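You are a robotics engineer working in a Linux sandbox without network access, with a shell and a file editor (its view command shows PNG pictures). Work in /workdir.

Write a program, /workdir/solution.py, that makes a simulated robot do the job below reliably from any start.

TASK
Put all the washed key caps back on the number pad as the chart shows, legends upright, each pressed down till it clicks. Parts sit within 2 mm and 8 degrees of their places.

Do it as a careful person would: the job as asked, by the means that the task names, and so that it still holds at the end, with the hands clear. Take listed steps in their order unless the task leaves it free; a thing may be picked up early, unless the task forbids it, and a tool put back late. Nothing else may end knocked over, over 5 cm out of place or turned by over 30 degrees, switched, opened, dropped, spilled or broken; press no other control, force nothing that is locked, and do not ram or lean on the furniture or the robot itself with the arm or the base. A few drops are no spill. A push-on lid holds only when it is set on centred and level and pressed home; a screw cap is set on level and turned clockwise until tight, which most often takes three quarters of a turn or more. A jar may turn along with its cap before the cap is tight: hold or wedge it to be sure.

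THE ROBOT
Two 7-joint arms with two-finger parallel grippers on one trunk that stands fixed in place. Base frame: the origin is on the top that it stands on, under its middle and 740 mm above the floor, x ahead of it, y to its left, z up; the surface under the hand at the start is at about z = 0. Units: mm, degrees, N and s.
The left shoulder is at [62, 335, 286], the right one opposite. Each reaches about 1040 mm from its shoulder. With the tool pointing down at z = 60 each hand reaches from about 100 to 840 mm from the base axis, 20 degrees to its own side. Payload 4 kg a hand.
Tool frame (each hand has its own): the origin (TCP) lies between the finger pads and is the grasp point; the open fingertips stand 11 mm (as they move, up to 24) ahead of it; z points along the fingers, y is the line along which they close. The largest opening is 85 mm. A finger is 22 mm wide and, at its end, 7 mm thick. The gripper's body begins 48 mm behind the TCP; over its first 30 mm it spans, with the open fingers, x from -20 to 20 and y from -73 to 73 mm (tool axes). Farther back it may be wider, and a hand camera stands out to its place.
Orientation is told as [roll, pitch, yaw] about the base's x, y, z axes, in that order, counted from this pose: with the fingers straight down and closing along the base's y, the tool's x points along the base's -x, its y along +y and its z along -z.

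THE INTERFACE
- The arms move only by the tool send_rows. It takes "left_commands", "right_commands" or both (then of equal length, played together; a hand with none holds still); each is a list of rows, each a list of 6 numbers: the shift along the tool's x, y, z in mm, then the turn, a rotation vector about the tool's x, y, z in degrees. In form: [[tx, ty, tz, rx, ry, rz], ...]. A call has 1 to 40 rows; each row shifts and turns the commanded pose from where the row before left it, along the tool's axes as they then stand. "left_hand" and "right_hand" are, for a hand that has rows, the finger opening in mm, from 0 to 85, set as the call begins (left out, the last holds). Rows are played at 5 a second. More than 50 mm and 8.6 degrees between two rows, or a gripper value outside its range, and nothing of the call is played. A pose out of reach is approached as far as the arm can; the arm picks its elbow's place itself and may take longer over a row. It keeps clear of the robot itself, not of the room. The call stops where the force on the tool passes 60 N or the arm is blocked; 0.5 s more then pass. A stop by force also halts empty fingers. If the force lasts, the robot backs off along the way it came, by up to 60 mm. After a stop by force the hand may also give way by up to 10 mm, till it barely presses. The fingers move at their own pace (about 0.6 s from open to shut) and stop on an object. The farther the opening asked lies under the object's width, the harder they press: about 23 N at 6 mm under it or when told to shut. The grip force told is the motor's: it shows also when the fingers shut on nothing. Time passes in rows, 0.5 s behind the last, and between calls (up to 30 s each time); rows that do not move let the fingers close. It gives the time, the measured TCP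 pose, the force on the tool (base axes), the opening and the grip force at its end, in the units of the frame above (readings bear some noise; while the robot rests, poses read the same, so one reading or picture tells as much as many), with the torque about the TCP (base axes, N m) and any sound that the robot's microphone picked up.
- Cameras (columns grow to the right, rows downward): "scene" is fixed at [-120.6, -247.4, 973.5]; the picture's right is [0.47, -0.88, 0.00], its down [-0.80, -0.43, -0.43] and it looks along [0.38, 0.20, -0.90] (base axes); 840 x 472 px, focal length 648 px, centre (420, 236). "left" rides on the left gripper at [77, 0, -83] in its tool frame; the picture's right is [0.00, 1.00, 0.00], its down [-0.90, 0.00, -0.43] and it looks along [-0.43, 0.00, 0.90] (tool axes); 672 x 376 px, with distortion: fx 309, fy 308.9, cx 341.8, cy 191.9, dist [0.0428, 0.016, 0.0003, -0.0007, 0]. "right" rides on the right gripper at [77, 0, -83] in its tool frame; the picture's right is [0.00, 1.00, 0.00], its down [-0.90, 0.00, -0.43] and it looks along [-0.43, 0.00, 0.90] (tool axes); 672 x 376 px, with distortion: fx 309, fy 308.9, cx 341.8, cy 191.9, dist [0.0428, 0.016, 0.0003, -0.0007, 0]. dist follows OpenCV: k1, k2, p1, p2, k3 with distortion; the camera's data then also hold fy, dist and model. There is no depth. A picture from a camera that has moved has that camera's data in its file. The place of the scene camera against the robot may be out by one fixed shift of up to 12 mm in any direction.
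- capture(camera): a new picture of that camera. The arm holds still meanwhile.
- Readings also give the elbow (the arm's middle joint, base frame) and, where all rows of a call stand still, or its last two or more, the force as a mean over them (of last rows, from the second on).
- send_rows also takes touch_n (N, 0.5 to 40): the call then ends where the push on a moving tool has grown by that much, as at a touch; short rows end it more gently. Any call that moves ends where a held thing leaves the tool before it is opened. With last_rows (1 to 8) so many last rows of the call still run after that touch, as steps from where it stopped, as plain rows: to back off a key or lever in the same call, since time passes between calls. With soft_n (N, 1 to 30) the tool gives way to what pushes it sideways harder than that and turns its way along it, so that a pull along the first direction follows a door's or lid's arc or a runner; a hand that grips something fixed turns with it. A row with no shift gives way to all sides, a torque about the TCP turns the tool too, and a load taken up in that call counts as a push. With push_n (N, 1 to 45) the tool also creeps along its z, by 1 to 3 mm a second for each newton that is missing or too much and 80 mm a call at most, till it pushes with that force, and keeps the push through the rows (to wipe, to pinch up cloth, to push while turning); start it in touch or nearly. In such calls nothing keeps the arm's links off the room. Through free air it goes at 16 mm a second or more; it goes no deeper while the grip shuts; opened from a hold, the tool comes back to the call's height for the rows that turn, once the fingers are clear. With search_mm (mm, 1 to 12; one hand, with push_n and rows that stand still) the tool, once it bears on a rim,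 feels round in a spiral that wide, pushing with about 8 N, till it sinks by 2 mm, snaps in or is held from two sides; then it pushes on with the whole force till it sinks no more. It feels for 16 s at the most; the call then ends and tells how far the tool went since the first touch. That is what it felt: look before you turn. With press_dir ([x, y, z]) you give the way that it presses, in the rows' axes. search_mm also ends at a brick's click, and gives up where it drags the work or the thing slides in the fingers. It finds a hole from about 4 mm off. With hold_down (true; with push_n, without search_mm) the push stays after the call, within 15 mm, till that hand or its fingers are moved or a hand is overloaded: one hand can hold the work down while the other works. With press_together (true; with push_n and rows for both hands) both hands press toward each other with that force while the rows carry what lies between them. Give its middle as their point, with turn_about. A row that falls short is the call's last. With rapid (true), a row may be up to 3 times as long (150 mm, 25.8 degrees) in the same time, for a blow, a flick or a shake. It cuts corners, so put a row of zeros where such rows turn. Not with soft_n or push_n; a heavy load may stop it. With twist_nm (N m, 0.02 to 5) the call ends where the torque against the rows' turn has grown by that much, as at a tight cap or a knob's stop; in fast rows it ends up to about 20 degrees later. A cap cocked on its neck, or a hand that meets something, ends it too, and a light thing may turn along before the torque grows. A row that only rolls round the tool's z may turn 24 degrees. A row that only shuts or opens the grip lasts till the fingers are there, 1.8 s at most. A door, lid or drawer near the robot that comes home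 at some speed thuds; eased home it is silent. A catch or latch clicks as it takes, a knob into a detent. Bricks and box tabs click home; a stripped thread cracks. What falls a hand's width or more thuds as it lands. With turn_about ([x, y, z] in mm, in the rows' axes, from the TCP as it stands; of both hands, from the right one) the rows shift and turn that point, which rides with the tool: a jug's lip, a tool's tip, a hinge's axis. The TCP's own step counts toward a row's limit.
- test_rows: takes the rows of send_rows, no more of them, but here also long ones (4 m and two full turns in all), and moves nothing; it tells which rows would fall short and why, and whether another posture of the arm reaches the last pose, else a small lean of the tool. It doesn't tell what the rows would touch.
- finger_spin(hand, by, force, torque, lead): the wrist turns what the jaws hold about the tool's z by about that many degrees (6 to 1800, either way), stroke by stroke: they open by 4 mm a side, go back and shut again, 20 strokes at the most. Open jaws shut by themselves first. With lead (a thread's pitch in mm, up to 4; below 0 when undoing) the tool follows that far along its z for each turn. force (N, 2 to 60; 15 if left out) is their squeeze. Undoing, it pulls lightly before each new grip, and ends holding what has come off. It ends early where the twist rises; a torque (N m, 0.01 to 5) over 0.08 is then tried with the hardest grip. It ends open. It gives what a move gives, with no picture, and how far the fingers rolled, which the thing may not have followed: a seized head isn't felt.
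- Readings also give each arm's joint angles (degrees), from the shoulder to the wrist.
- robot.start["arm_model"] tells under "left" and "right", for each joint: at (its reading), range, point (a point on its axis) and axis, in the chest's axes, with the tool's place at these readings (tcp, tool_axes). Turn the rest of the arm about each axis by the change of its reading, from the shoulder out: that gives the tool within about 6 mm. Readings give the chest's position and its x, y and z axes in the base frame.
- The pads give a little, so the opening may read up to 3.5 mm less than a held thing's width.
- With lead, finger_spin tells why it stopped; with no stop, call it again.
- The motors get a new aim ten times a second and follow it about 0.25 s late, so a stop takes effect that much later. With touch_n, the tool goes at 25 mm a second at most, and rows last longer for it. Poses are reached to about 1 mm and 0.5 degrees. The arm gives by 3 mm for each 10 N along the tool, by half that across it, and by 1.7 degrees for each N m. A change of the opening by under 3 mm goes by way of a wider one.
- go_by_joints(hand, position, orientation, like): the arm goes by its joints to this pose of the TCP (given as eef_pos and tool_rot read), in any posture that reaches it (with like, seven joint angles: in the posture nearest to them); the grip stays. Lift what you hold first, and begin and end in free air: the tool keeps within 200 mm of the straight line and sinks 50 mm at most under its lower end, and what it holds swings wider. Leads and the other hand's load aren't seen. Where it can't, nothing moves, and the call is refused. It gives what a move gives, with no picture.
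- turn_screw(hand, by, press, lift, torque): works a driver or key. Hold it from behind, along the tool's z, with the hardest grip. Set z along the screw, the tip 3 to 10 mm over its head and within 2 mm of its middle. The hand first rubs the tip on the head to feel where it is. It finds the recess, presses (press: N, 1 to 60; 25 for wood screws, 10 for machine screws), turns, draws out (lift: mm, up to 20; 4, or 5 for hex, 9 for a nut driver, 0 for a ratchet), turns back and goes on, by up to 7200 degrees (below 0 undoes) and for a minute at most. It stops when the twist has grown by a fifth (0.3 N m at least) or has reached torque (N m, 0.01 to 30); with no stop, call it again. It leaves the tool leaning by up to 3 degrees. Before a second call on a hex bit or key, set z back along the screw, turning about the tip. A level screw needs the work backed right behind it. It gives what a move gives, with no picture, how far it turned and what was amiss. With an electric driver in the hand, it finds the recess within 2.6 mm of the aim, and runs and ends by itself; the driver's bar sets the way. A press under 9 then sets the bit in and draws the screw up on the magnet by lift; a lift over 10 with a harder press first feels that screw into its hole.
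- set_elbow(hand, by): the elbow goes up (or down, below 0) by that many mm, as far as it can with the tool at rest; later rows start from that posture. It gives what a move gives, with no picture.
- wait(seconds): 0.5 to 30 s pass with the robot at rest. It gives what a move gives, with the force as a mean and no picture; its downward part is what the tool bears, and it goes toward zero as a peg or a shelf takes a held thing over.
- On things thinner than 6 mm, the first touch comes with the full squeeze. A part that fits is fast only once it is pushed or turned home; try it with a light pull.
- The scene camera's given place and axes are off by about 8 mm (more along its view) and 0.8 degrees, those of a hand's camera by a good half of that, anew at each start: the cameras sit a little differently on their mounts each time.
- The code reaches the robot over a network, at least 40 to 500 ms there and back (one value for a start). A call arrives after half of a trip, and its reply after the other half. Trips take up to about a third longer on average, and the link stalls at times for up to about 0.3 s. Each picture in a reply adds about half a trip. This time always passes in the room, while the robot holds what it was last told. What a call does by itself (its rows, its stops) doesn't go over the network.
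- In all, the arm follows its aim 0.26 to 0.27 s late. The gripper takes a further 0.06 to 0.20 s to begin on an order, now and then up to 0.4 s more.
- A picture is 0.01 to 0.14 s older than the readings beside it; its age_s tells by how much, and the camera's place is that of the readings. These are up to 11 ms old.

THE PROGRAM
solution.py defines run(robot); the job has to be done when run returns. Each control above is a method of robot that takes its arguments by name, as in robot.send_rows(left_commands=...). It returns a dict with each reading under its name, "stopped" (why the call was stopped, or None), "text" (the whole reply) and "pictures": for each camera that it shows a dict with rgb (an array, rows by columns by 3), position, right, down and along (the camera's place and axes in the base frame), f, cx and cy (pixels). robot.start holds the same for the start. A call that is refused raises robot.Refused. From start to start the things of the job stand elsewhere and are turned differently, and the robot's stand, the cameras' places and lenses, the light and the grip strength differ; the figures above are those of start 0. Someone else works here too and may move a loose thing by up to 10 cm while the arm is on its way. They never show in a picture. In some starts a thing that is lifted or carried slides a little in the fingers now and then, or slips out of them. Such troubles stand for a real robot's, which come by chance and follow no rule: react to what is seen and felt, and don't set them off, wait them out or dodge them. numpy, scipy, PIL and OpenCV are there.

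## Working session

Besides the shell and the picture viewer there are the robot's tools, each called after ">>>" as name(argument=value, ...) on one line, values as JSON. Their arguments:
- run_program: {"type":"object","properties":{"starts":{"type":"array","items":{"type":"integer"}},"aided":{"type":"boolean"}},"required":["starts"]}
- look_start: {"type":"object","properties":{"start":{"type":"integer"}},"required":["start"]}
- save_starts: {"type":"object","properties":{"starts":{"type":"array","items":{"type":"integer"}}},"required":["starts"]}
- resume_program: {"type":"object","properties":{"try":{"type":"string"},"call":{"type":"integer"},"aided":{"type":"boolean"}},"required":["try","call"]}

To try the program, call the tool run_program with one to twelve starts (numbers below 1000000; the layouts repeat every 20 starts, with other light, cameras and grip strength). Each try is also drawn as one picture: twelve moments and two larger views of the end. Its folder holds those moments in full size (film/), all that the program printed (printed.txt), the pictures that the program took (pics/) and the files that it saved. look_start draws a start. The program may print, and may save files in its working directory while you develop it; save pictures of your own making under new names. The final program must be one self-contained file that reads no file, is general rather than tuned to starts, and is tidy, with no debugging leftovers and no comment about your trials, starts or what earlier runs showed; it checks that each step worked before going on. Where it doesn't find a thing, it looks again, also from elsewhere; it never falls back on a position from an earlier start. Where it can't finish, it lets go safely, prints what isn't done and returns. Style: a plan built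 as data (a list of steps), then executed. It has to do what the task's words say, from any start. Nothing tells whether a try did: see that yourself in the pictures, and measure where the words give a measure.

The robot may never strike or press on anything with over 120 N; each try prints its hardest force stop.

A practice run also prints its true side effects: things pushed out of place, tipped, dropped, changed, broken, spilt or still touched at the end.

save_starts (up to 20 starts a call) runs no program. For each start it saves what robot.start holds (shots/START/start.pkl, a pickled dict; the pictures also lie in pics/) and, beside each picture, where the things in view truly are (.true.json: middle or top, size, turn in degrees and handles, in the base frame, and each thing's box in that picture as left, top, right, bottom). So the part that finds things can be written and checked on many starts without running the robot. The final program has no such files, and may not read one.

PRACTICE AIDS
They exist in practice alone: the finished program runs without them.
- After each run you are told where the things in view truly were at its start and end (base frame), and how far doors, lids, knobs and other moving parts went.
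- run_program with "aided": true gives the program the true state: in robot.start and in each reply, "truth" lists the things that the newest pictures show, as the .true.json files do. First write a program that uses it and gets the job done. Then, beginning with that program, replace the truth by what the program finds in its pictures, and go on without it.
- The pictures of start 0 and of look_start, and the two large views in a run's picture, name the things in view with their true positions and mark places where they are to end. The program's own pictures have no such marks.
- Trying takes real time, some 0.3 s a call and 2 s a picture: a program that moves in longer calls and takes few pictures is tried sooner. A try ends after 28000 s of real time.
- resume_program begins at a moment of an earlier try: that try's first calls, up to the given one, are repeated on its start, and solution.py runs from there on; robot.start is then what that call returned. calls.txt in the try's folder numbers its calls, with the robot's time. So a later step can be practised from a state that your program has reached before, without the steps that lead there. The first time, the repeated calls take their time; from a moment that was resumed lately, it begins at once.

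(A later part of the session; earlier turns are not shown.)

>>> run_program(starts=[400,401,403,404,406,408,410,411,413,415,417,419])

```text
start 400: the program ran to its end; ended at 1309 s after 495 calls; force stops 0; side effects: none; picture: runs/030_start400/film.png
truly, at the start (base frame, mm): lock key cap middle [105.0, 36.0, 9.0], turned 56.0 degrees; slash key cap middle [110.0, -136.0, 9.0], turned -129.0 degrees; back key cap middle [221.0, -13.0, 14.0], turned -24.0 degrees; seven key cap middle [404.0, -17.0, 9.0], turned 42.0 degrees; eight key cap middle [145.0, 41.0, 9.0], turned 7.0 degrees; nine key cap middle [137.0, -31.0, 9.0], turned -173.0 degrees; minus key cap middle [450.0, 84.0, 9.0], turned 89.0 degrees; four key cap middle [164.0, 6.0, 9.0], turned 3.0 degrees; five key cap middle [179.0, -136.0, 9.0], turned -144.0 degrees; six key cap middle [487.0, 106.0, 9.0], turned 156.0 degrees; one key cap middle [405.0, -220.0, 9.0], turned -105.0 degrees; two key cap middle [186.0, -276.0, 9.0], turned 20.0 degrees; three key cap middle [195.0, -81.0, 9.0], turned -169.0 degrees; zero key cap middle [409.0, -161.0, 9.0], turned 13.0 degrees; point key cap middle [164.0, 145.0, 9.0], turned -134.0 degrees; key chart middle [555.0, -190.0, 133.0], turned -94.0 degrees
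truly, at the end (base frame, mm): lock key cap middle [338.0, -81.0, 17.0], turned -90.0 degrees; slash key cap middle [338.0, -100.0, 17.0], turned -89.0 degrees; star key cap middle [338.0, -119.0, 17.0], turned -90.0 degrees; back key cap middle [338.0, -139.0, 17.0], turned -87.0 degrees; seven key cap middle [319.0, -81.0, 17.0], turned -90.0 degrees; eight key cap middle [319.0, -100.0, 17.0], turned -89.0 degrees; nine key cap middle [319.0, -119.0, 17.0], turned -89.0 degrees; minus key cap middle [319.0, -139.0, 17.0], turned -91.0 degrees; four key cap middle [300.0, -81.0, 17.0], turned -90.0 degrees; five key cap middle [300.0, -100.0, 17.0], turned -89.0 degrees; six key cap middle [300.0, -120.0, 17.0], turned -90.0 degrees; plus key cap middle [300.0, -139.0, 17.0], turned -90.0 degrees; one key cap middle [281.0, -81.0, 17.0], turned -90.0 degrees; two key cap middle [281.0, -100.0, 17.0], turned -90.0 degrees; three key cap middle [281.0, -120.0, 17.0], turned -90.0 degrees; enter key cap middle [272.0, -139.0, 17.0], turned -90.0 degrees
Del is on.
6 is on.
- is on.
8 is on.
Num Lock is on.
4 is on.
Back is on.
7 is on.
9 is on.
3 is on.
5 is on.
/ is on.
0 is on.
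1 is on.
2 is on.
+ is on.
Enter is on.
* is on.
All caps are on the pad.

start 401: the program ran to its end; ended at 1237 s after 533 calls; force stops 0; side effects: none; picture: runs/030_start401/film.png
truly, at the start (base frame, mm): lock key cap middle [182.0, -16.0, 9.0], turned -29.0 degrees; slash key cap middle [143.0, -63.0, 9.0], turned 51.0 degrees; star key cap middle [207.0, -61.0, 9.0], turned -169.0 degrees; back key cap middle [388.0, 247.0, 9.0], turned -11.0 degrees; seven key cap middle [129.0, 43.0, 9.0], turned 167.0 degrees; eight key cap middle [406.0, 189.0, 9.0], turned 53.0 degrees; nine key cap middle [188.0, 151.0, 9.0], turned 122.0 degrees; minus key cap middle [325.0, 275.0, 9.0], turned 92.0 degrees; four key cap middle [197.0, 43.0, 9.0], turned 88.0 degrees; five key cap middle [393.0, -195.0, 9.0], turned -99.0 degrees; six key cap middle [393.0, 47.0, 9.0], turned -59.0 degrees; plus key cap middle [337.0, -297.0, 9.0], turned -71.0 degrees; one key cap middle [287.0, -294.0, 9.0], turned -45.0 degrees; two key cap middle [402.0, -68.0, 9.0], turned -39.0 degrees; three key cap middle [404.0, -268.0, 9.0], turned -120.0 degrees; enter key cap middle [156.0, -126.0, 9.0], turned 119.0 degrees
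truly, at the end (base frame, mm): lock key cap middle [339.0, 18.0, 17.0], turned -90.0 degrees; slash key cap middle [340.0, -1.0, 17.0], turned -89.0 degrees; star key cap middle [340.0, -20.0, 17.0], turned -90.0 degrees; back key cap middle [340.0, -39.0, 17.0], turned -89.0 degrees; seven key cap middle [320.0, 18.0, 17.0], turned -90.0 degrees; eight key cap middle [321.0, -1.0, 17.0], turned -89.0 degrees; nine key cap middle [321.0, -20.0, 17.0], turned -90.0 degrees; minus key cap middle [321.0, -39.0, 17.0], turned -90.0 degrees; four key cap middle [301.0, 18.0, 17.0], turned -90.0 degrees; five key cap middle [302.0, -2.0, 17.0], turned -90.0 degrees; six key cap middle [302.0, -21.0, 17.0], turned -90.0 degrees; plus key cap middle [302.0, -40.0, 17.0], turned -89.0 degrees; one key cap middle [282.0, 17.0, 17.0], turned -89.0 degrees; two key cap middle [283.0, -2.0, 17.0], turned -89.0 degrees; three key cap middle [283.0, -21.0, 17.0], turned -90.0 degrees; enter key cap middle [273.0, -40.0, 17.0], turned -89.0 degrees
- is on.
Back is on.
Del is on.
8 is on.
9 is on.
0 is on.
6 is on.
7 is on.
4 is on.
Num Lock is on.
* is on.
/ is on.
2 is on.
Enter is on.
5 is on.
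3 is on.
1 is on.
+ is on.
All caps are on the pad.

start 403: the program ran to its end; ended at 1849 s after 729 calls; force stops 0; side effects: none; picture: runs/030_start403/film.png
truly, at the start (base frame, mm): lock key cap middle [107.0, -41.0, 9.0], turned -153.0 degrees; slash key cap middle [143.0, -241.0, 9.0], turned 126.0 degrees; star key cap middle [430.0, -347.0, 9.0], turned -50.0 degrees; back key cap middle [179.0, -34.0, 9.0], turned -133.0 degrees; seven key cap middle [115.0, -191.0, 9.0], turned 116.0 degrees; eight key cap middle [397.0, 63.0, 9.0], turned 118.0 degrees; nine key cap middle [390.0, -275.0, 9.0], turned 114.0 degrees; minus key cap middle [139.0, -117.0, 9.0], turned 135.0 degrees; four key cap middle [345.0, 221.0, 9.0], turned -171.0 degrees; five key cap middle [225.0, -350.0, 9.0], turned -54.0 degrees; six key cap middle [299.0, 195.0, 9.0], turned 113.0 degrees; plus key cap middle [399.0, -219.0, 9.0], turned 97.0 degrees; one key cap middle [285.0, -349.0, 9.0], turned -131.0 degrees; two key cap middle [147.0, 21.0, 9.0], turned -4.0 degrees; three key cap middle [407.0, -164.0, 9.0], turned -126.0 degrees; enter key cap middle [396.0, -65.0, 9.0], turned 173.0 degrees
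truly, at the end (base frame, mm): lock key cap middle [339.0, -32.0, 17.0], turned -89.0 degrees; slash key cap middle [339.0, -51.0, 17.0], turned -89.0 degrees; star key cap middle [340.0, -70.0, 17.0], turned -89.0 degrees; back key cap middle [340.0, -89.0, 17.0], turned -89.0 degrees; seven key cap middle [320.0, -32.0, 17.0], turned -89.0 degrees; eight key cap middle [320.0, -51.0, 17.0], turned -89.0 degrees; nine key cap middle [321.0, -70.0, 17.0], turned -89.0 degrees; minus key cap middle [321.0, -89.0, 17.0], turned -89.0 degrees; four key cap middle [301.0, -32.0, 17.0], turned -89.0 degrees; five key cap middle [301.0, -52.0, 17.0], turned -89.0 degrees; six key cap middle [302.0, -71.0, 17.0], turned -88.0 degrees; plus key cap middle [302.0, -90.0, 17.0], turned -89.0 degrees; one key cap middle [282.0, -33.0, 17.0], turned -89.0 degrees; two key cap middle [282.0, -52.0, 17.0], turned -88.0 degrees; three key cap middle [283.0, -71.0, 17.0], turned -89.0 degrees; enter key cap middle [273.0, -90.0, 17.0], turned -90.0 degrees
4 is on.
Trouble in the step pick: the fingers didn't close on the cap.
6 is on.
8 is on.
2 is on.
Back is on.
Num Lock is on.
Enter is on.
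Del is on.
- is on.
3 is on.
7 is on.
Trouble in the step insert: the left arm stopped on its way (stopped (left hand): the held thing left the tool; the commanded pose is now the measured one).
/ is on.
9 is on.
5 is on.
* is on.
1 is on.
0 is on.
+ is on.
All caps are on the pad.

start 404: the program ran to its end; ended at 1394 s after 570 calls; force stops 0; side effects: none; picture: runs/030_start404/film.png
truly, at the start (base frame, mm): lock key cap middle [418.0, 80.0, 9.0], turned -168.0 degrees; slash key cap middle [451.0, -391.0, 9.0], turned -100.0 degrees; star key cap middle [396.0, -185.0, 9.0], turned -30.0 degrees; back key cap middle [155.0, 56.0, 9.0], turned 59.0 degrees; seven key cap middle [148.0, -120.0, 9.0], turned 69.0 degrees; eight key cap middle [414.0, 43.0, 9.0], turned 74.0 degrees; nine key cap middle [255.0, -377.0, 9.0], turned 148.0 degrees; minus key cap middle [72.0, -72.0, 9.0], turned -100.0 degrees; four key cap middle [168.0, -170.0, 9.0], turned 89.0 degrees; five key cap middle [219.0, -61.0, 9.0], turned -158.0 degrees; six key cap middle [294.0, -29.0, 14.0], turned -167.0 degrees; plus key cap middle [131.0, -294.0, 9.0], turned -177.0 degrees; one key cap middle [240.0, -169.0, 9.0], turned -179.0 degrees; two key cap middle [190.0, -134.0, 9.0], turned 78.0 degrees; three key cap middle [386.0, -382.0, 9.0], turned 18.0 degrees; enter key cap middle [109.0, -182.0, 9.0], turned -144.0 degrees
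truly, at the end (base frame, mm): lock key cap middle [344.0, -82.0, 17.0], turned -91.0 degrees; slash key cap middle [344.0, -101.0, 17.0], turned -90.0 degrees; star key cap middle [344.0, -120.0, 17.0], turned -90.0 degrees; back key cap middle [344.0, -140.0, 17.0], turned -91.0 degrees; seven key cap middle [325.0, -82.0, 17.0], turned -90.0 degrees; eight key cap middle [325.0, -101.0, 17.0], turned -91.0 degrees; nine key cap middle [325.0, -120.0, 17.0], turned -90.0 degrees; minus key cap middle [324.0, -139.0, 17.0], turned -93.0 degrees; four key cap middle [306.0, -82.0, 17.0], turned -90.0 degrees; five key cap middle [306.0, -101.0, 17.0], turned -91.0 degrees; six key cap middle [306.0, -120.0, 17.0], turned -90.0 degrees; plus key cap middle [305.0, -139.0, 17.0], turned -91.0 degrees; one key cap middle [287.0, -82.0, 17.0], turned -90.0 degrees; two key cap middle [287.0, -101.0, 17.0], turned -90.0 degrees; three key cap middle [287.0, -120.0, 17.0], turned -91.0 degrees; enter key cap middle [277.0, -139.0, 17.0], turned -91.0 degrees
Del is on.
0 is on.
Num Lock is on.
Back is on.
8 is on.
6 is on.
5 is on.
- is on.
7 is on.
2 is on.
Enter is on.
1 is on.
4 is on.
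* is on.
+ is on.
3 is on.
Trouble in the step insert: the cap sits badly in the fingers.
9 is on.
/ is on.
All caps are on the pad.

start 406: the program ran to its end; ended at 2395 s after 850 calls; force stops 0; side effects: none; picture: runs/030_start406/film.png
truly, at the start (base frame, mm): lock key cap middle [110.0, 36.0, 9.0], turned -32.0 degrees; slash key cap middle [444.0, -304.0, 9.0], turned -101.0 degrees; star key cap middle [316.0, -301.0, 9.0], turned 21.0 degrees; back key cap middle [321.0, 280.0, 9.0], turned -110.0 degrees; seven key cap middle [97.0, -132.0, 9.0], turned -173.0 degrees; eight key cap middle [195.0, 258.0, 9.0], turned -117.0 degrees; nine key cap middle [91.0, -49.0, 9.0], turned 59.0 degrees; minus key cap middle [431.0, 39.0, 9.0], turned 63.0 degrees; four key cap middle [405.0, 147.0, 9.0], turned 12.0 degrees; five key cap middle [416.0, -212.0, 9.0], turned -16.0 degrees; six key cap middle [436.0, 256.0, 9.0], turned -29.0 degrees; plus key cap middle [327.0, -346.0, 9.0], turned 5.0 degrees; one key cap middle [148.0, 28.0, 9.0], turned 102.0 degrees; two key cap middle [188.0, 117.0, 9.0], turned 103.0 degrees; three key cap middle [384.0, -327.0, 9.0], turned -45.0 degrees; enter key cap middle [251.0, -91.0, 14.0], turned 81.0 degrees
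truly, at the end (base frame, mm): lock key cap middle [339.0, 18.0, 17.0], turned -90.0 degrees; slash key cap middle [339.0, -1.0, 17.0], turned -90.0 degrees; star key cap middle [339.0, -20.0, 17.0], turned -90.0 degrees; back key cap middle [339.0, -39.0, 17.0], turned -90.0 degrees; seven key cap middle [320.0, 18.0, 17.0], turned -90.0 degrees; eight key cap middle [320.0, -1.0, 17.0], turned -90.0 degrees; nine key cap middle [320.0, -20.0, 17.0], turned -90.0 degrees; minus key cap middle [320.0, -39.0, 17.0], turned -89.0 degrees; four key cap middle [301.0, 18.0, 17.0], turned -91.0 degrees; five key cap middle [301.0, -1.0, 17.0], turned -91.0 degrees; six key cap middle [301.0, -20.0, 17.0], turned -90.0 degrees; plus key cap middle [301.0, -39.0, 17.0], turned -90.0 degrees; one key cap middle [282.0, 18.0, 17.0], turned -89.0 degrees; two key cap middle [282.0, -1.0, 17.0], turned -88.0 degrees; three key cap middle [282.0, -20.0, 17.0], turned -89.0 degrees; enter key cap middle [272.0, -39.0, 17.0], turned -91.0 degrees
Back is on.
Trouble in the step pick: the fingers didn't close on the cap.
4 is on.
2 is on.
Del is on.
Trouble in the step insert: the cap sits badly in the fingers.
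Trouble in the step pick: the fingers didn't close on the cap.
Num Lock is on.
1 is on.
9 is on.
- is on.
0 is on.
Trouble in the step insert: the right arm stopped on its way (stopped (right hand): the held thing left the tool; the commanded pose is now the measured one).
7 is on.
5 is on.
/ is on.
* is on.
3 is on.
Trouble in the step insert: the right arm stopped on its way (stopped (right hand): the held thing left the tool; the commanded pose is now the measured one).
8 is on.
Enter is on.
+ is on.
6 is on.
All caps are on the pad.

start 408: the program ran to its end; ended at 1523 s after 585 calls; force stops 0; side effects: none; picture: runs/030_start408/film.png
truly, at the start (base frame, mm): lock key cap middle [350.0, 36.0, 9.0], turned 122.0 degrees; slash key cap middle [278.0, -496.0, 9.0], turned -101.0 degrees; star key cap middle [363.0, -356.0, 9.0], turned -158.0 degrees; back key cap middle [71.0, 72.0, 9.0], turned -17.0 degrees; seven key cap middle [182.0, -421.0, 9.0], turned 166.0 degrees; eight key cap middle [301.0, 109.0, 9.0], turned 67.0 degrees; nine key cap middle [90.0, -161.0, 9.0], turned -161.0 degrees; minus key cap middle [358.0, -177.0, 9.0], turned -17.0 degrees; four key cap middle [141.0, 75.0, 9.0], turned -8.0 degrees; five key cap middle [119.0, -106.0, 9.0], turned -169.0 degrees; six key cap middle [350.0, -100.0, 9.0], turned 93.0 degrees; plus key cap middle [134.0, -184.0, 9.0], turned -55.0 degrees; one key cap middle [374.0, -280.0, 9.0], turned -123.0 degrees; three key cap middle [295.0, -427.0, 9.0], turned -2.0 degrees; enter key cap middle [130.0, -421.0, 9.0], turned 100.0 degrees; zero key cap middle [191.0, 108.0, 9.0], turned -62.0 degrees
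truly, at the end (base frame, mm): lock key cap middle [289.0, -131.0, 17.0], turned -90.0 degrees; slash key cap middle [289.0, -150.0, 17.0], turned -90.0 degrees; star key cap middle [289.0, -170.0, 17.0], turned -90.0 degrees; back key cap middle [289.0, -189.0, 17.0], turned -89.0 degrees; seven key cap middle [270.0, -131.0, 17.0], turned -90.0 degrees; eight key cap middle [270.0, -150.0, 17.0], turned -90.0 degrees; nine key cap middle [270.0, -169.0, 17.0], turned -90.0 degrees; minus key cap middle [270.0, -189.0, 17.0], turned -90.0 degrees; four key cap middle [251.0, -131.0, 17.0], turned -90.0 degrees; five key cap middle [251.0, -150.0, 17.0], turned -90.0 degrees; six key cap middle [251.0, -169.0, 17.0], turned -90.0 degrees; plus key cap middle [251.0, -189.0, 17.0], turned -90.0 degrees; one key cap middle [232.0, -131.0, 17.0], turned -88.0 degrees; two key cap middle [232.0, -150.0, 17.0], turned -90.0 degrees; three key cap middle [232.0, -169.0, 17.0], turned -90.0 degrees; enter key cap middle [222.0, -188.0, 17.0], turned -90.0 degrees
8 is on.
0 is on.
4 is on.
Back is on.
Num Lock is on.
6 is on.
5 is on.
9 is on.
- is on.
+ is on.
Del is on.
1 is on.
* is on.
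7 is on.
Enter is on.
3 is on.
/ is on.
2 is on.
All caps are on the pad.

start 410: the program ran to its end; ended at 2320 s after 821 calls; force stops 0; side effects: none; picture: runs/030_start410/film.png
truly, at the start (base frame, mm): lock key cap middle [193.0, 157.0, 9.0], turned 67.0 degrees; slash key cap middle [91.0, -227.0, 9.0], turned 73.0 degrees; star key cap middle [211.0, -103.0, 9.0], turned 146.0 degrees; back key cap middle [341.0, 215.0, 9.0], turned 70.0 degrees; seven key cap middle [388.0, -347.0, 9.0], turned -104.0 degrees; eight key cap middle [242.0, 211.0, 9.0], turned 30.0 degrees; nine key cap middle [182.0, 30.0, 9.0], turned -77.0 degrees; minus key cap middle [409.0, 97.0, 9.0], turned -40.0 degrees; four key cap middle [161.0, -59.0, 9.0], turned -147.0 degrees; five key cap middle [168.0, -213.0, 9.0], turned 170.0 degrees; six key cap middle [493.0, 172.0, 9.0], turned -171.0 degrees; plus key cap middle [411.0, -175.0, 9.0], turned 171.0 degrees; one key cap middle [314.0, -331.0, 9.0], turned -80.0 degrees; two key cap middle [269.0, -4.0, 9.0], turned 80.0 degrees; three key cap middle [404.0, -298.0, 9.0], turned 86.0 degrees; enter key cap middle [111.0, -58.0, 9.0], turned -31.0 degrees
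truly, at the end (base frame, mm): lock key cap middle [340.0, -33.0, 17.0], turned -90.0 degrees; slash key cap middle [340.0, -52.0, 17.0], turned -89.0 degrees; star key cap middle [341.0, -71.0, 17.0], turned -89.0 degrees; back key cap middle [341.0, -90.0, 17.0], turned -89.0 degrees; seven key cap middle [321.0, -33.0, 17.0], turned -90.0 degrees; eight key cap middle [321.0, -52.0, 17.0], turned -89.0 degrees; nine key cap middle [321.0, -71.0, 17.0], turned -90.0 degrees; minus key cap middle [322.0, -90.0, 17.0], turned -89.0 degrees; four key cap middle [302.0, -33.0, 17.0], turned -90.0 degrees; five key cap middle [302.0, -52.0, 17.0], turned -89.0 degrees; six key cap middle [302.0, -71.0, 17.0], turned -90.0 degrees; plus key cap middle [303.0, -90.0, 17.0], turned -89.0 degrees; one key cap middle [283.0, -33.0, 17.0], turned -90.0 degrees; two key cap middle [283.0, -52.0, 17.0], turned -88.0 degrees; three key cap middle [283.0, -71.0, 17.0], turned -90.0 degrees; enter key cap middle [274.0, -90.0, 17.0], turned -89.0 degrees
Back is on.
8 is on.
Num Lock is on.
0 is on.
- is on.
9 is on.
2 is on.
Del is on.
Enter is on.
4 is on.
* is on.
+ is on.
5 is on.
/ is on.
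3 is on.
1 is on.
7 is on.
6 is on.
All caps are on the pad.

start 411: the program ran to its end; ended at 1640 s after 610 calls; force stops 0; side effects: none; picture: runs/030_start411/film.png
truly, at the start (base frame, mm): lock key cap middle [426.0, 234.0, 9.0], turned -90.0 degrees; slash key cap middle [394.0, -299.0, 9.0], turned 111.0 degrees; star key cap middle [403.0, 53.0, 9.0], turned 179.0 degrees; back key cap middle [393.0, 108.0, 9.0], turned -159.0 degrees; seven key cap middle [72.0, -186.0, 9.0], turned 149.0 degrees; eight key cap middle [163.0, 230.0, 9.0], turned 91.0 degrees; nine key cap middle [70.0, -43.0, 9.0], turned 138.0 degrees; minus key cap middle [210.0, -49.0, 9.0], turned -31.0 degrees; four key cap middle [168.0, -59.0, 9.0], turned -148.0 degrees; five key cap middle [196.0, 24.0, 9.0], turned 0.0 degrees; six key cap middle [160.0, 180.0, 9.0], turned -82.0 degrees; plus key cap middle [418.0, -257.0, 9.0], turned 57.0 degrees; one key cap middle [297.0, -80.0, 9.0], turned -16.0 degrees; two key cap middle [320.0, 268.0, 9.0], turned -54.0 degrees; three key cap middle [253.0, -300.0, 9.0], turned 126.0 degrees; enter key cap middle [401.0, -46.0, 9.0], turned 60.0 degrees
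truly, at the end (base frame, mm): lock key cap middle [339.0, 20.0, 17.0], turned -90.0 degrees; slash key cap middle [339.0, 1.0, 17.0], turned -90.0 degrees; star key cap middle [339.0, -18.0, 17.0], turned -91.0 degrees; back key cap middle [339.0, -37.0, 17.0], turned -91.0 degrees; seven key cap middle [320.0, 20.0, 17.0], turned -90.0 degrees; eight key cap middle [320.0, 1.0, 17.0], turned -90.0 degrees; nine key cap middle [320.0, -18.0, 17.0], turned -90.0 degrees; minus key cap middle [320.0, -37.0, 17.0], turned -89.0 degrees; four key cap middle [301.0, 20.0, 17.0], turned -90.0 degrees; five key cap middle [301.0, 1.0, 17.0], turned -87.0 degrees; six key cap middle [301.0, -18.0, 17.0], turned -90.0 degrees; plus key cap middle [301.0, -37.0, 17.0], turned -90.0 degrees; one key cap middle [282.0, 21.0, 17.0], turned -90.0 degrees; two key cap middle [282.0, 2.0, 17.0], turned -91.0 degrees; three key cap middle [282.0, -18.0, 17.0], turned -90.0 degrees; enter key cap middle [272.0, -37.0, 17.0], turned -90.0 degrees
2 is on.
Num Lock is on.
8 is on.
6 is on.
Back is on.
* is on.
0 is on.
Del is on.
Enter is on.
9 is on.
- is on.
4 is on.
1 is on.
7 is on.
+ is on.
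/ is on.
3 is on.
5 is on.
All caps are on the pad.

start 413: the program ran to its end; ended at 1570 s after 664 calls; force stops 0; side effects: none; picture: runs/030_start413/film.png
truly, at the start (base frame, mm): lock key cap middle [99.0, 104.0, 9.0], turned -2.0 degrees; slash key cap middle [211.0, -82.0, 9.0], turned -113.0 degrees; star key cap middle [321.0, -334.0, 9.0], turned 25.0 degrees; back key cap middle [199.0, 205.0, 9.0], turned -15.0 degrees; seven key cap middle [395.0, -61.0, 9.0], turned -22.0 degrees; eight key cap middle [110.0, 170.0, 9.0], turned 62.0 degrees; nine key cap middle [163.0, -154.0, 9.0], turned -30.0 degrees; minus key cap middle [157.0, 20.0, 9.0], turned -171.0 degrees; four key cap middle [155.0, -24.0, 9.0], turned -49.0 degrees; five key cap middle [329.0, -82.0, 9.0], turned 21.0 degrees; six key cap middle [142.0, 228.0, 9.0], turned -23.0 degrees; plus key cap middle [400.0, -11.0, 9.0], turned -2.0 degrees; one key cap middle [347.0, -274.0, 9.0], turned 140.0 degrees; two key cap middle [394.0, 157.0, 9.0], turned 126.0 degrees; three key cap middle [110.0, 14.0, 9.0], turned 100.0 degrees; enter key cap middle [82.0, -125.0, 9.0], turned -30.0 degrees
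truly, at the end (base frame, mm): lock key cap middle [336.0, 20.0, 17.0], turned -89.0 degrees; slash key cap middle [337.0, 1.0, 17.0], turned -91.0 degrees; star key cap middle [337.0, -18.0, 17.0], turned -89.0 degrees; back key cap middle [337.0, -37.0, 17.0], turned -89.0 degrees; seven key cap middle [317.0, 19.0, 17.0], turned -89.0 degrees; eight key cap middle [318.0, 0.0, 17.0], turned -89.0 degrees; nine key cap middle [318.0, -19.0, 17.0], turned -89.0 degrees; minus key cap middle [318.0, -38.0, 17.0], turned -89.0 degrees; four key cap middle [298.0, 19.0, 17.0], turned -90.0 degrees; five key cap middle [299.0, 0.0, 17.0], turned -88.0 degrees; six key cap middle [299.0, -19.0, 17.0], turned -89.0 degrees; plus key cap middle [299.0, -38.0, 17.0], turned -89.0 degrees; one key cap middle [279.0, 19.0, 17.0], turned -89.0 degrees; two key cap middle [280.0, 0.0, 17.0], turned -90.0 degrees; three key cap middle [280.0, -19.0, 17.0], turned -89.0 degrees; enter key cap middle [271.0, -39.0, 17.0], turned -89.0 degrees
6 is on.
Back is on.
8 is on.
2 is on.
Num Lock is on.
Del is on.
Trouble in the step pick: the right arm stopped on its way (stopped in row 2 (right hand): the held thing left the tool; the commanded pose is now the measured one).
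0 is on.
- is on.
Trouble in the step insert: the right arm stopped on its way (stopped (right hand): the held thing left the tool; the commanded pose is now the measured one).
+ is on.
4 is on.
7 is on.
/ is on.
5 is on.
Enter is on.
9 is on.
1 is on.
* is on.
3 is on.
All caps are on the pad.

start 415: the program ran to its end; ended at 1998 s after 782 calls; force stops 0; side effects: none; picture: runs/030_start415/film.png
truly, at the start (base frame, mm): lock key cap middle [219.0, -59.0, 9.0], turned 63.0 degrees; slash key cap middle [393.0, -171.0, 9.0], turned 98.0 degrees; star key cap middle [170.0, -233.0, 9.0], turned 141.0 degrees; back key cap middle [145.0, 6.0, 9.0], turned -46.0 degrees; seven key cap middle [318.0, -67.0, 9.0], turned 50.0 degrees; eight key cap middle [175.0, 171.0, 9.0], turned 42.0 degrees; nine key cap middle [394.0, -209.0, 9.0], turned -170.0 degrees; minus key cap middle [223.0, 259.0, 9.0], turned 159.0 degrees; five key cap middle [440.0, -285.0, 9.0], turned 77.0 degrees; six key cap middle [389.0, 37.0, 9.0], turned -18.0 degrees; plus key cap middle [181.0, -169.0, 9.0], turned -32.0 degrees; one key cap middle [323.0, -293.0, 9.0], turned 165.0 degrees; two key cap middle [104.0, 122.0, 9.0], turned 52.0 degrees; three key cap middle [124.0, -157.0, 9.0], turned 150.0 degrees; enter key cap middle [123.0, -218.0, 9.0], turned 140.0 degrees; point key cap middle [388.0, -71.0, 9.0], turned -47.0 degrees
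truly, at the end (base frame, mm): lock key cap middle [338.0, 20.0, 17.0], turned -90.0 degrees; slash key cap middle [338.0, 1.0, 17.0], turned -91.0 degrees; star key cap middle [338.0, -18.0, 17.0], turned -90.0 degrees; back key cap middle [338.0, -37.0, 17.0], turned -90.0 degrees; seven key cap middle [319.0, 20.0, 17.0], turned -89.0 degrees; eight key cap middle [319.0, 1.0, 17.0], turned -90.0 degrees; nine key cap middle [319.0, -18.0, 17.0], turned -90.0 degrees; minus key cap middle [319.0, -38.0, 17.0], turned -90.0 degrees; four key cap middle [300.0, 20.0, 17.0], turned -89.0 degrees; five key cap middle [300.0, 0.0, 17.0], turned -90.0 degrees; six key cap middle [300.0, -19.0, 17.0], turned -89.0 degrees; plus key cap middle [300.0, -38.0, 17.0], turned -89.0 degrees; one key cap middle [281.0, 19.0, 17.0], turned -90.0 degrees; two key cap middle [281.0, 0.0, 17.0], turned -90.0 degrees; three key cap middle [281.0, -19.0, 17.0], turned -90.0 degrees; enter key cap middle [272.0, -38.0, 17.0], turned -90.0 degrees
- is on.
0 is on.
8 is on.
2 is on.
4 is on.
6 is on.
Back is on.
Num Lock is on.
7 is on.
Del is on.
3 is on.
+ is on.
Trouble in the step insert: the left arm stopped on its way (stopped (left hand): the held thing left the tool; the commanded pose is now the measured one).
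Trying another view: the left arm stopped on its way (stopped (left hand): the held thing left the tool; the commanded pose is now the measured one).
Trouble in the step insert: the cap slipped out of the fingers.
9 is on.
* is on.
5 is on.
1 is on.
Enter is on.
/ is on.
All caps are on the pad.

start 417: the program ran to its end; ended at 2570 s after 935 calls; force stops 0; side effects: none; picture: runs/030_start417/film.png
truly, at the start (base frame, mm): lock key cap middle [114.0, 28.0, 9.0], turned 154.0 degrees; slash key cap middle [217.0, -139.0, 9.0], turned -53.0 degrees; star key cap middle [283.0, -412.0, 9.0], turned -150.0 degrees; back key cap middle [433.0, 63.0, 9.0], turned -140.0 degrees; seven key cap middle [417.0, -139.0, 9.0], turned -11.0 degrees; eight key cap middle [147.0, -59.0, 9.0], turned -60.0 degrees; nine key cap middle [150.0, -394.0, 9.0], turned 117.0 degrees; minus key cap middle [147.0, -102.0, 9.0], turned -134.0 degrees; four key cap middle [143.0, 114.0, 9.0], turned 7.0 degrees; five key cap middle [397.0, -90.0, 9.0], turned -64.0 degrees; six key cap middle [170.0, 24.0, 9.0], turned -8.0 degrees; plus key cap middle [225.0, -430.0, 9.0], turned -176.0 degrees; one key cap middle [187.0, -64.0, 9.0], turned -153.0 degrees; two key cap middle [433.0, 137.0, 9.0], turned 43.0 degrees; three key cap middle [372.0, -306.0, 14.0], turned 137.0 degrees; enter key cap middle [93.0, -237.0, 9.0], turned 131.0 degrees
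truly, at the end (base frame, mm): lock key cap middle [336.0, -78.0, 17.0], turned -89.0 degrees; slash key cap middle [337.0, -97.0, 17.0], turned -89.0 degrees; star key cap middle [337.0, -116.0, 17.0], turned -90.0 degrees; back key cap middle [337.0, -135.0, 17.0], turned -90.0 degrees; seven key cap middle [317.0, -78.0, 17.0], turned -89.0 degrees; eight key cap middle [318.0, -98.0, 17.0], turned -89.0 degrees; nine key cap middle [318.0, -117.0, 17.0], turned -89.0 degrees; minus key cap middle [318.0, -136.0, 17.0], turned -89.0 degrees; four key cap middle [298.0, -79.0, 17.0], turned -89.0 degrees; five key cap middle [299.0, -98.0, 17.0], turned -89.0 degrees; six key cap middle [299.0, -117.0, 17.0], turned -89.0 degrees; plus key cap middle [299.0, -136.0, 17.0], turned -89.0 degrees; one key cap middle [279.0, -79.0, 17.0], turned -89.0 degrees; two key cap middle [279.0, -98.0, 17.0], turned -89.0 degrees; three key cap middle [280.0, -117.0, 17.0], turned -89.0 degrees; enter key cap middle [271.0, -136.0, 17.0], turned -89.0 degrees
Del is on.
Trouble in the step insert: the right arm stopped on its way (stopped (right hand): the held thing left the tool; the commanded pose is now the measured one).
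Trouble in the step insert: the right arm stopped on its way (stopped (right hand): the held thing left the tool; the commanded pose is now the measured one).
Back is on.
6 is on.
Num Lock is on.
0 is on.
8 is on.
1 is on.
5 is on.
- is on.
/ is on.
Enter is on.
Trouble in the step insert: the cap sits badly in the fingers.
3 is on.
Trouble in the step insert: the right arm stopped on its way (stopped (right hand): the held thing left the tool; the commanded pose is now the measured one).
* is on.
+ is on.
4 is on.
2 is on.
9 is on.
7 is on.
All caps are on the pad.

start 419: the program ran to its end; ended at 1860 s after 689 calls; force stops 0; side effects: none; picture: runs/030_start419/film.png
truly, at the start (base frame, mm): lock key cap middle [410.0, -296.0, 9.0], turned 94.0 degrees; slash key cap middle [185.0, 4.0, 9.0], turned -23.0 degrees; star key cap middle [401.0, -142.0, 9.0], turned 167.0 degrees; back key cap middle [416.0, 94.0, 9.0], turned 58.0 degrees; seven key cap middle [273.0, -450.0, 9.0], turned -175.0 degrees; nine key cap middle [417.0, -198.0, 9.0], turned -12.0 degrees; minus key cap middle [159.0, 103.0, 9.0], turned 149.0 degrees; four key cap middle [310.0, 116.0, 9.0], turned -97.0 degrees; five key cap middle [390.0, -280.0, 9.0], turned 107.0 degrees; six key cap middle [392.0, -35.0, 9.0], turned 109.0 degrees; plus key cap middle [301.0, -222.0, 9.0], turned 17.0 degrees; one key cap middle [316.0, -454.0, 9.0], turned -138.0 degrees; two key cap middle [356.0, 112.0, 9.0], turned 140.0 degrees; enter key cap middle [145.0, -275.0, 9.0], turned -172.0 degrees; zero key cap middle [115.0, -200.0, 9.0], turned -13.0 degrees; key chart middle [560.0, -190.0, 133.0], turned -85.0 degrees
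truly, at the end (base frame, mm): lock key cap middle [342.0, -130.0, 17.0], turned -90.0 degrees; slash key cap middle [342.0, -149.0, 17.0], turned -90.0 degrees; star key cap middle [342.0, -168.0, 17.0], turned -91.0 degrees; back key cap middle [342.0, -187.0, 17.0], turned -90.0 degrees; seven key cap middle [323.0, -129.0, 17.0], turned -90.0 degrees; eight key cap middle [323.0, -149.0, 17.0], turned -91.0 degrees; nine key cap middle [323.0, -168.0, 17.0], turned -90.0 degrees; minus key cap middle [323.0, -187.0, 17.0], turned -90.0 degrees; four key cap middle [304.0, -129.0, 17.0], turned -90.0 degrees; five key cap middle [304.0, -148.0, 17.0], turned -90.0 degrees; six key cap middle [304.0, -168.0, 17.0], turned -90.0 degrees; plus key cap middle [304.0, -187.0, 17.0], turned -90.0 degrees; one key cap middle [285.0, -129.0, 17.0], turned -90.0 degrees; two key cap middle [285.0, -148.0, 17.0], turned -90.0 degrees; three key cap middle [285.0, -167.0, 17.0], turned -90.0 degrees; enter key cap middle [275.0, -186.0, 17.0], turned -93.0 degrees
4 is on.
2 is on.
- is on.
Back is on.
/ is on.
6 is on.
8 is on.
* is on.
9 is on.
0 is on.
Del is on.
+ is on.
Trouble in the step insert: the cap isn't where it was.
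Enter is on.
Trouble in the step pick: the fingers met something on their way down.
5 is on.
3 is on.
7 is on.
1 is on.
Num Lock is on.
All caps are on the pad.
```

```bash
cd /workdir && ls runs/030_start400 runs/030_start400/film && ls runs/030_start400/pics | tail -4 && python3 - <<'E'
import cv2,glob,numpy as np,json
tiles=[]
for d in sorted(glob.glob('runs/030_start*')):
    f=sorted(glob.glob(d+'/pics/*.png'))[-2]
    im=cv2.imread(f)
    cv2.putText(im,d[-3:],(8,28),0,1,(0,0,255),2)
    tiles.append(im)
cv2.imwrite('v/end030.png',np.vstack([np.hstack(tiles[i:i+3]) for i in range(0,12,3)]))
E
```

```text
runs/030_start400:
calls.txt
film
film.png
pics
printed.txt
solution.py

runs/030_start400/film:
00_0s.png
01_48s.png
02_94s.png
03_148s.png
04_233s.png
05_330s.png
06_409s.png
07_570s.png
08_783s.png
09_969s.png
10_1133s.png
11_1309s.png
546_right.json
546_right.png
548_right.json
548_right.png
```

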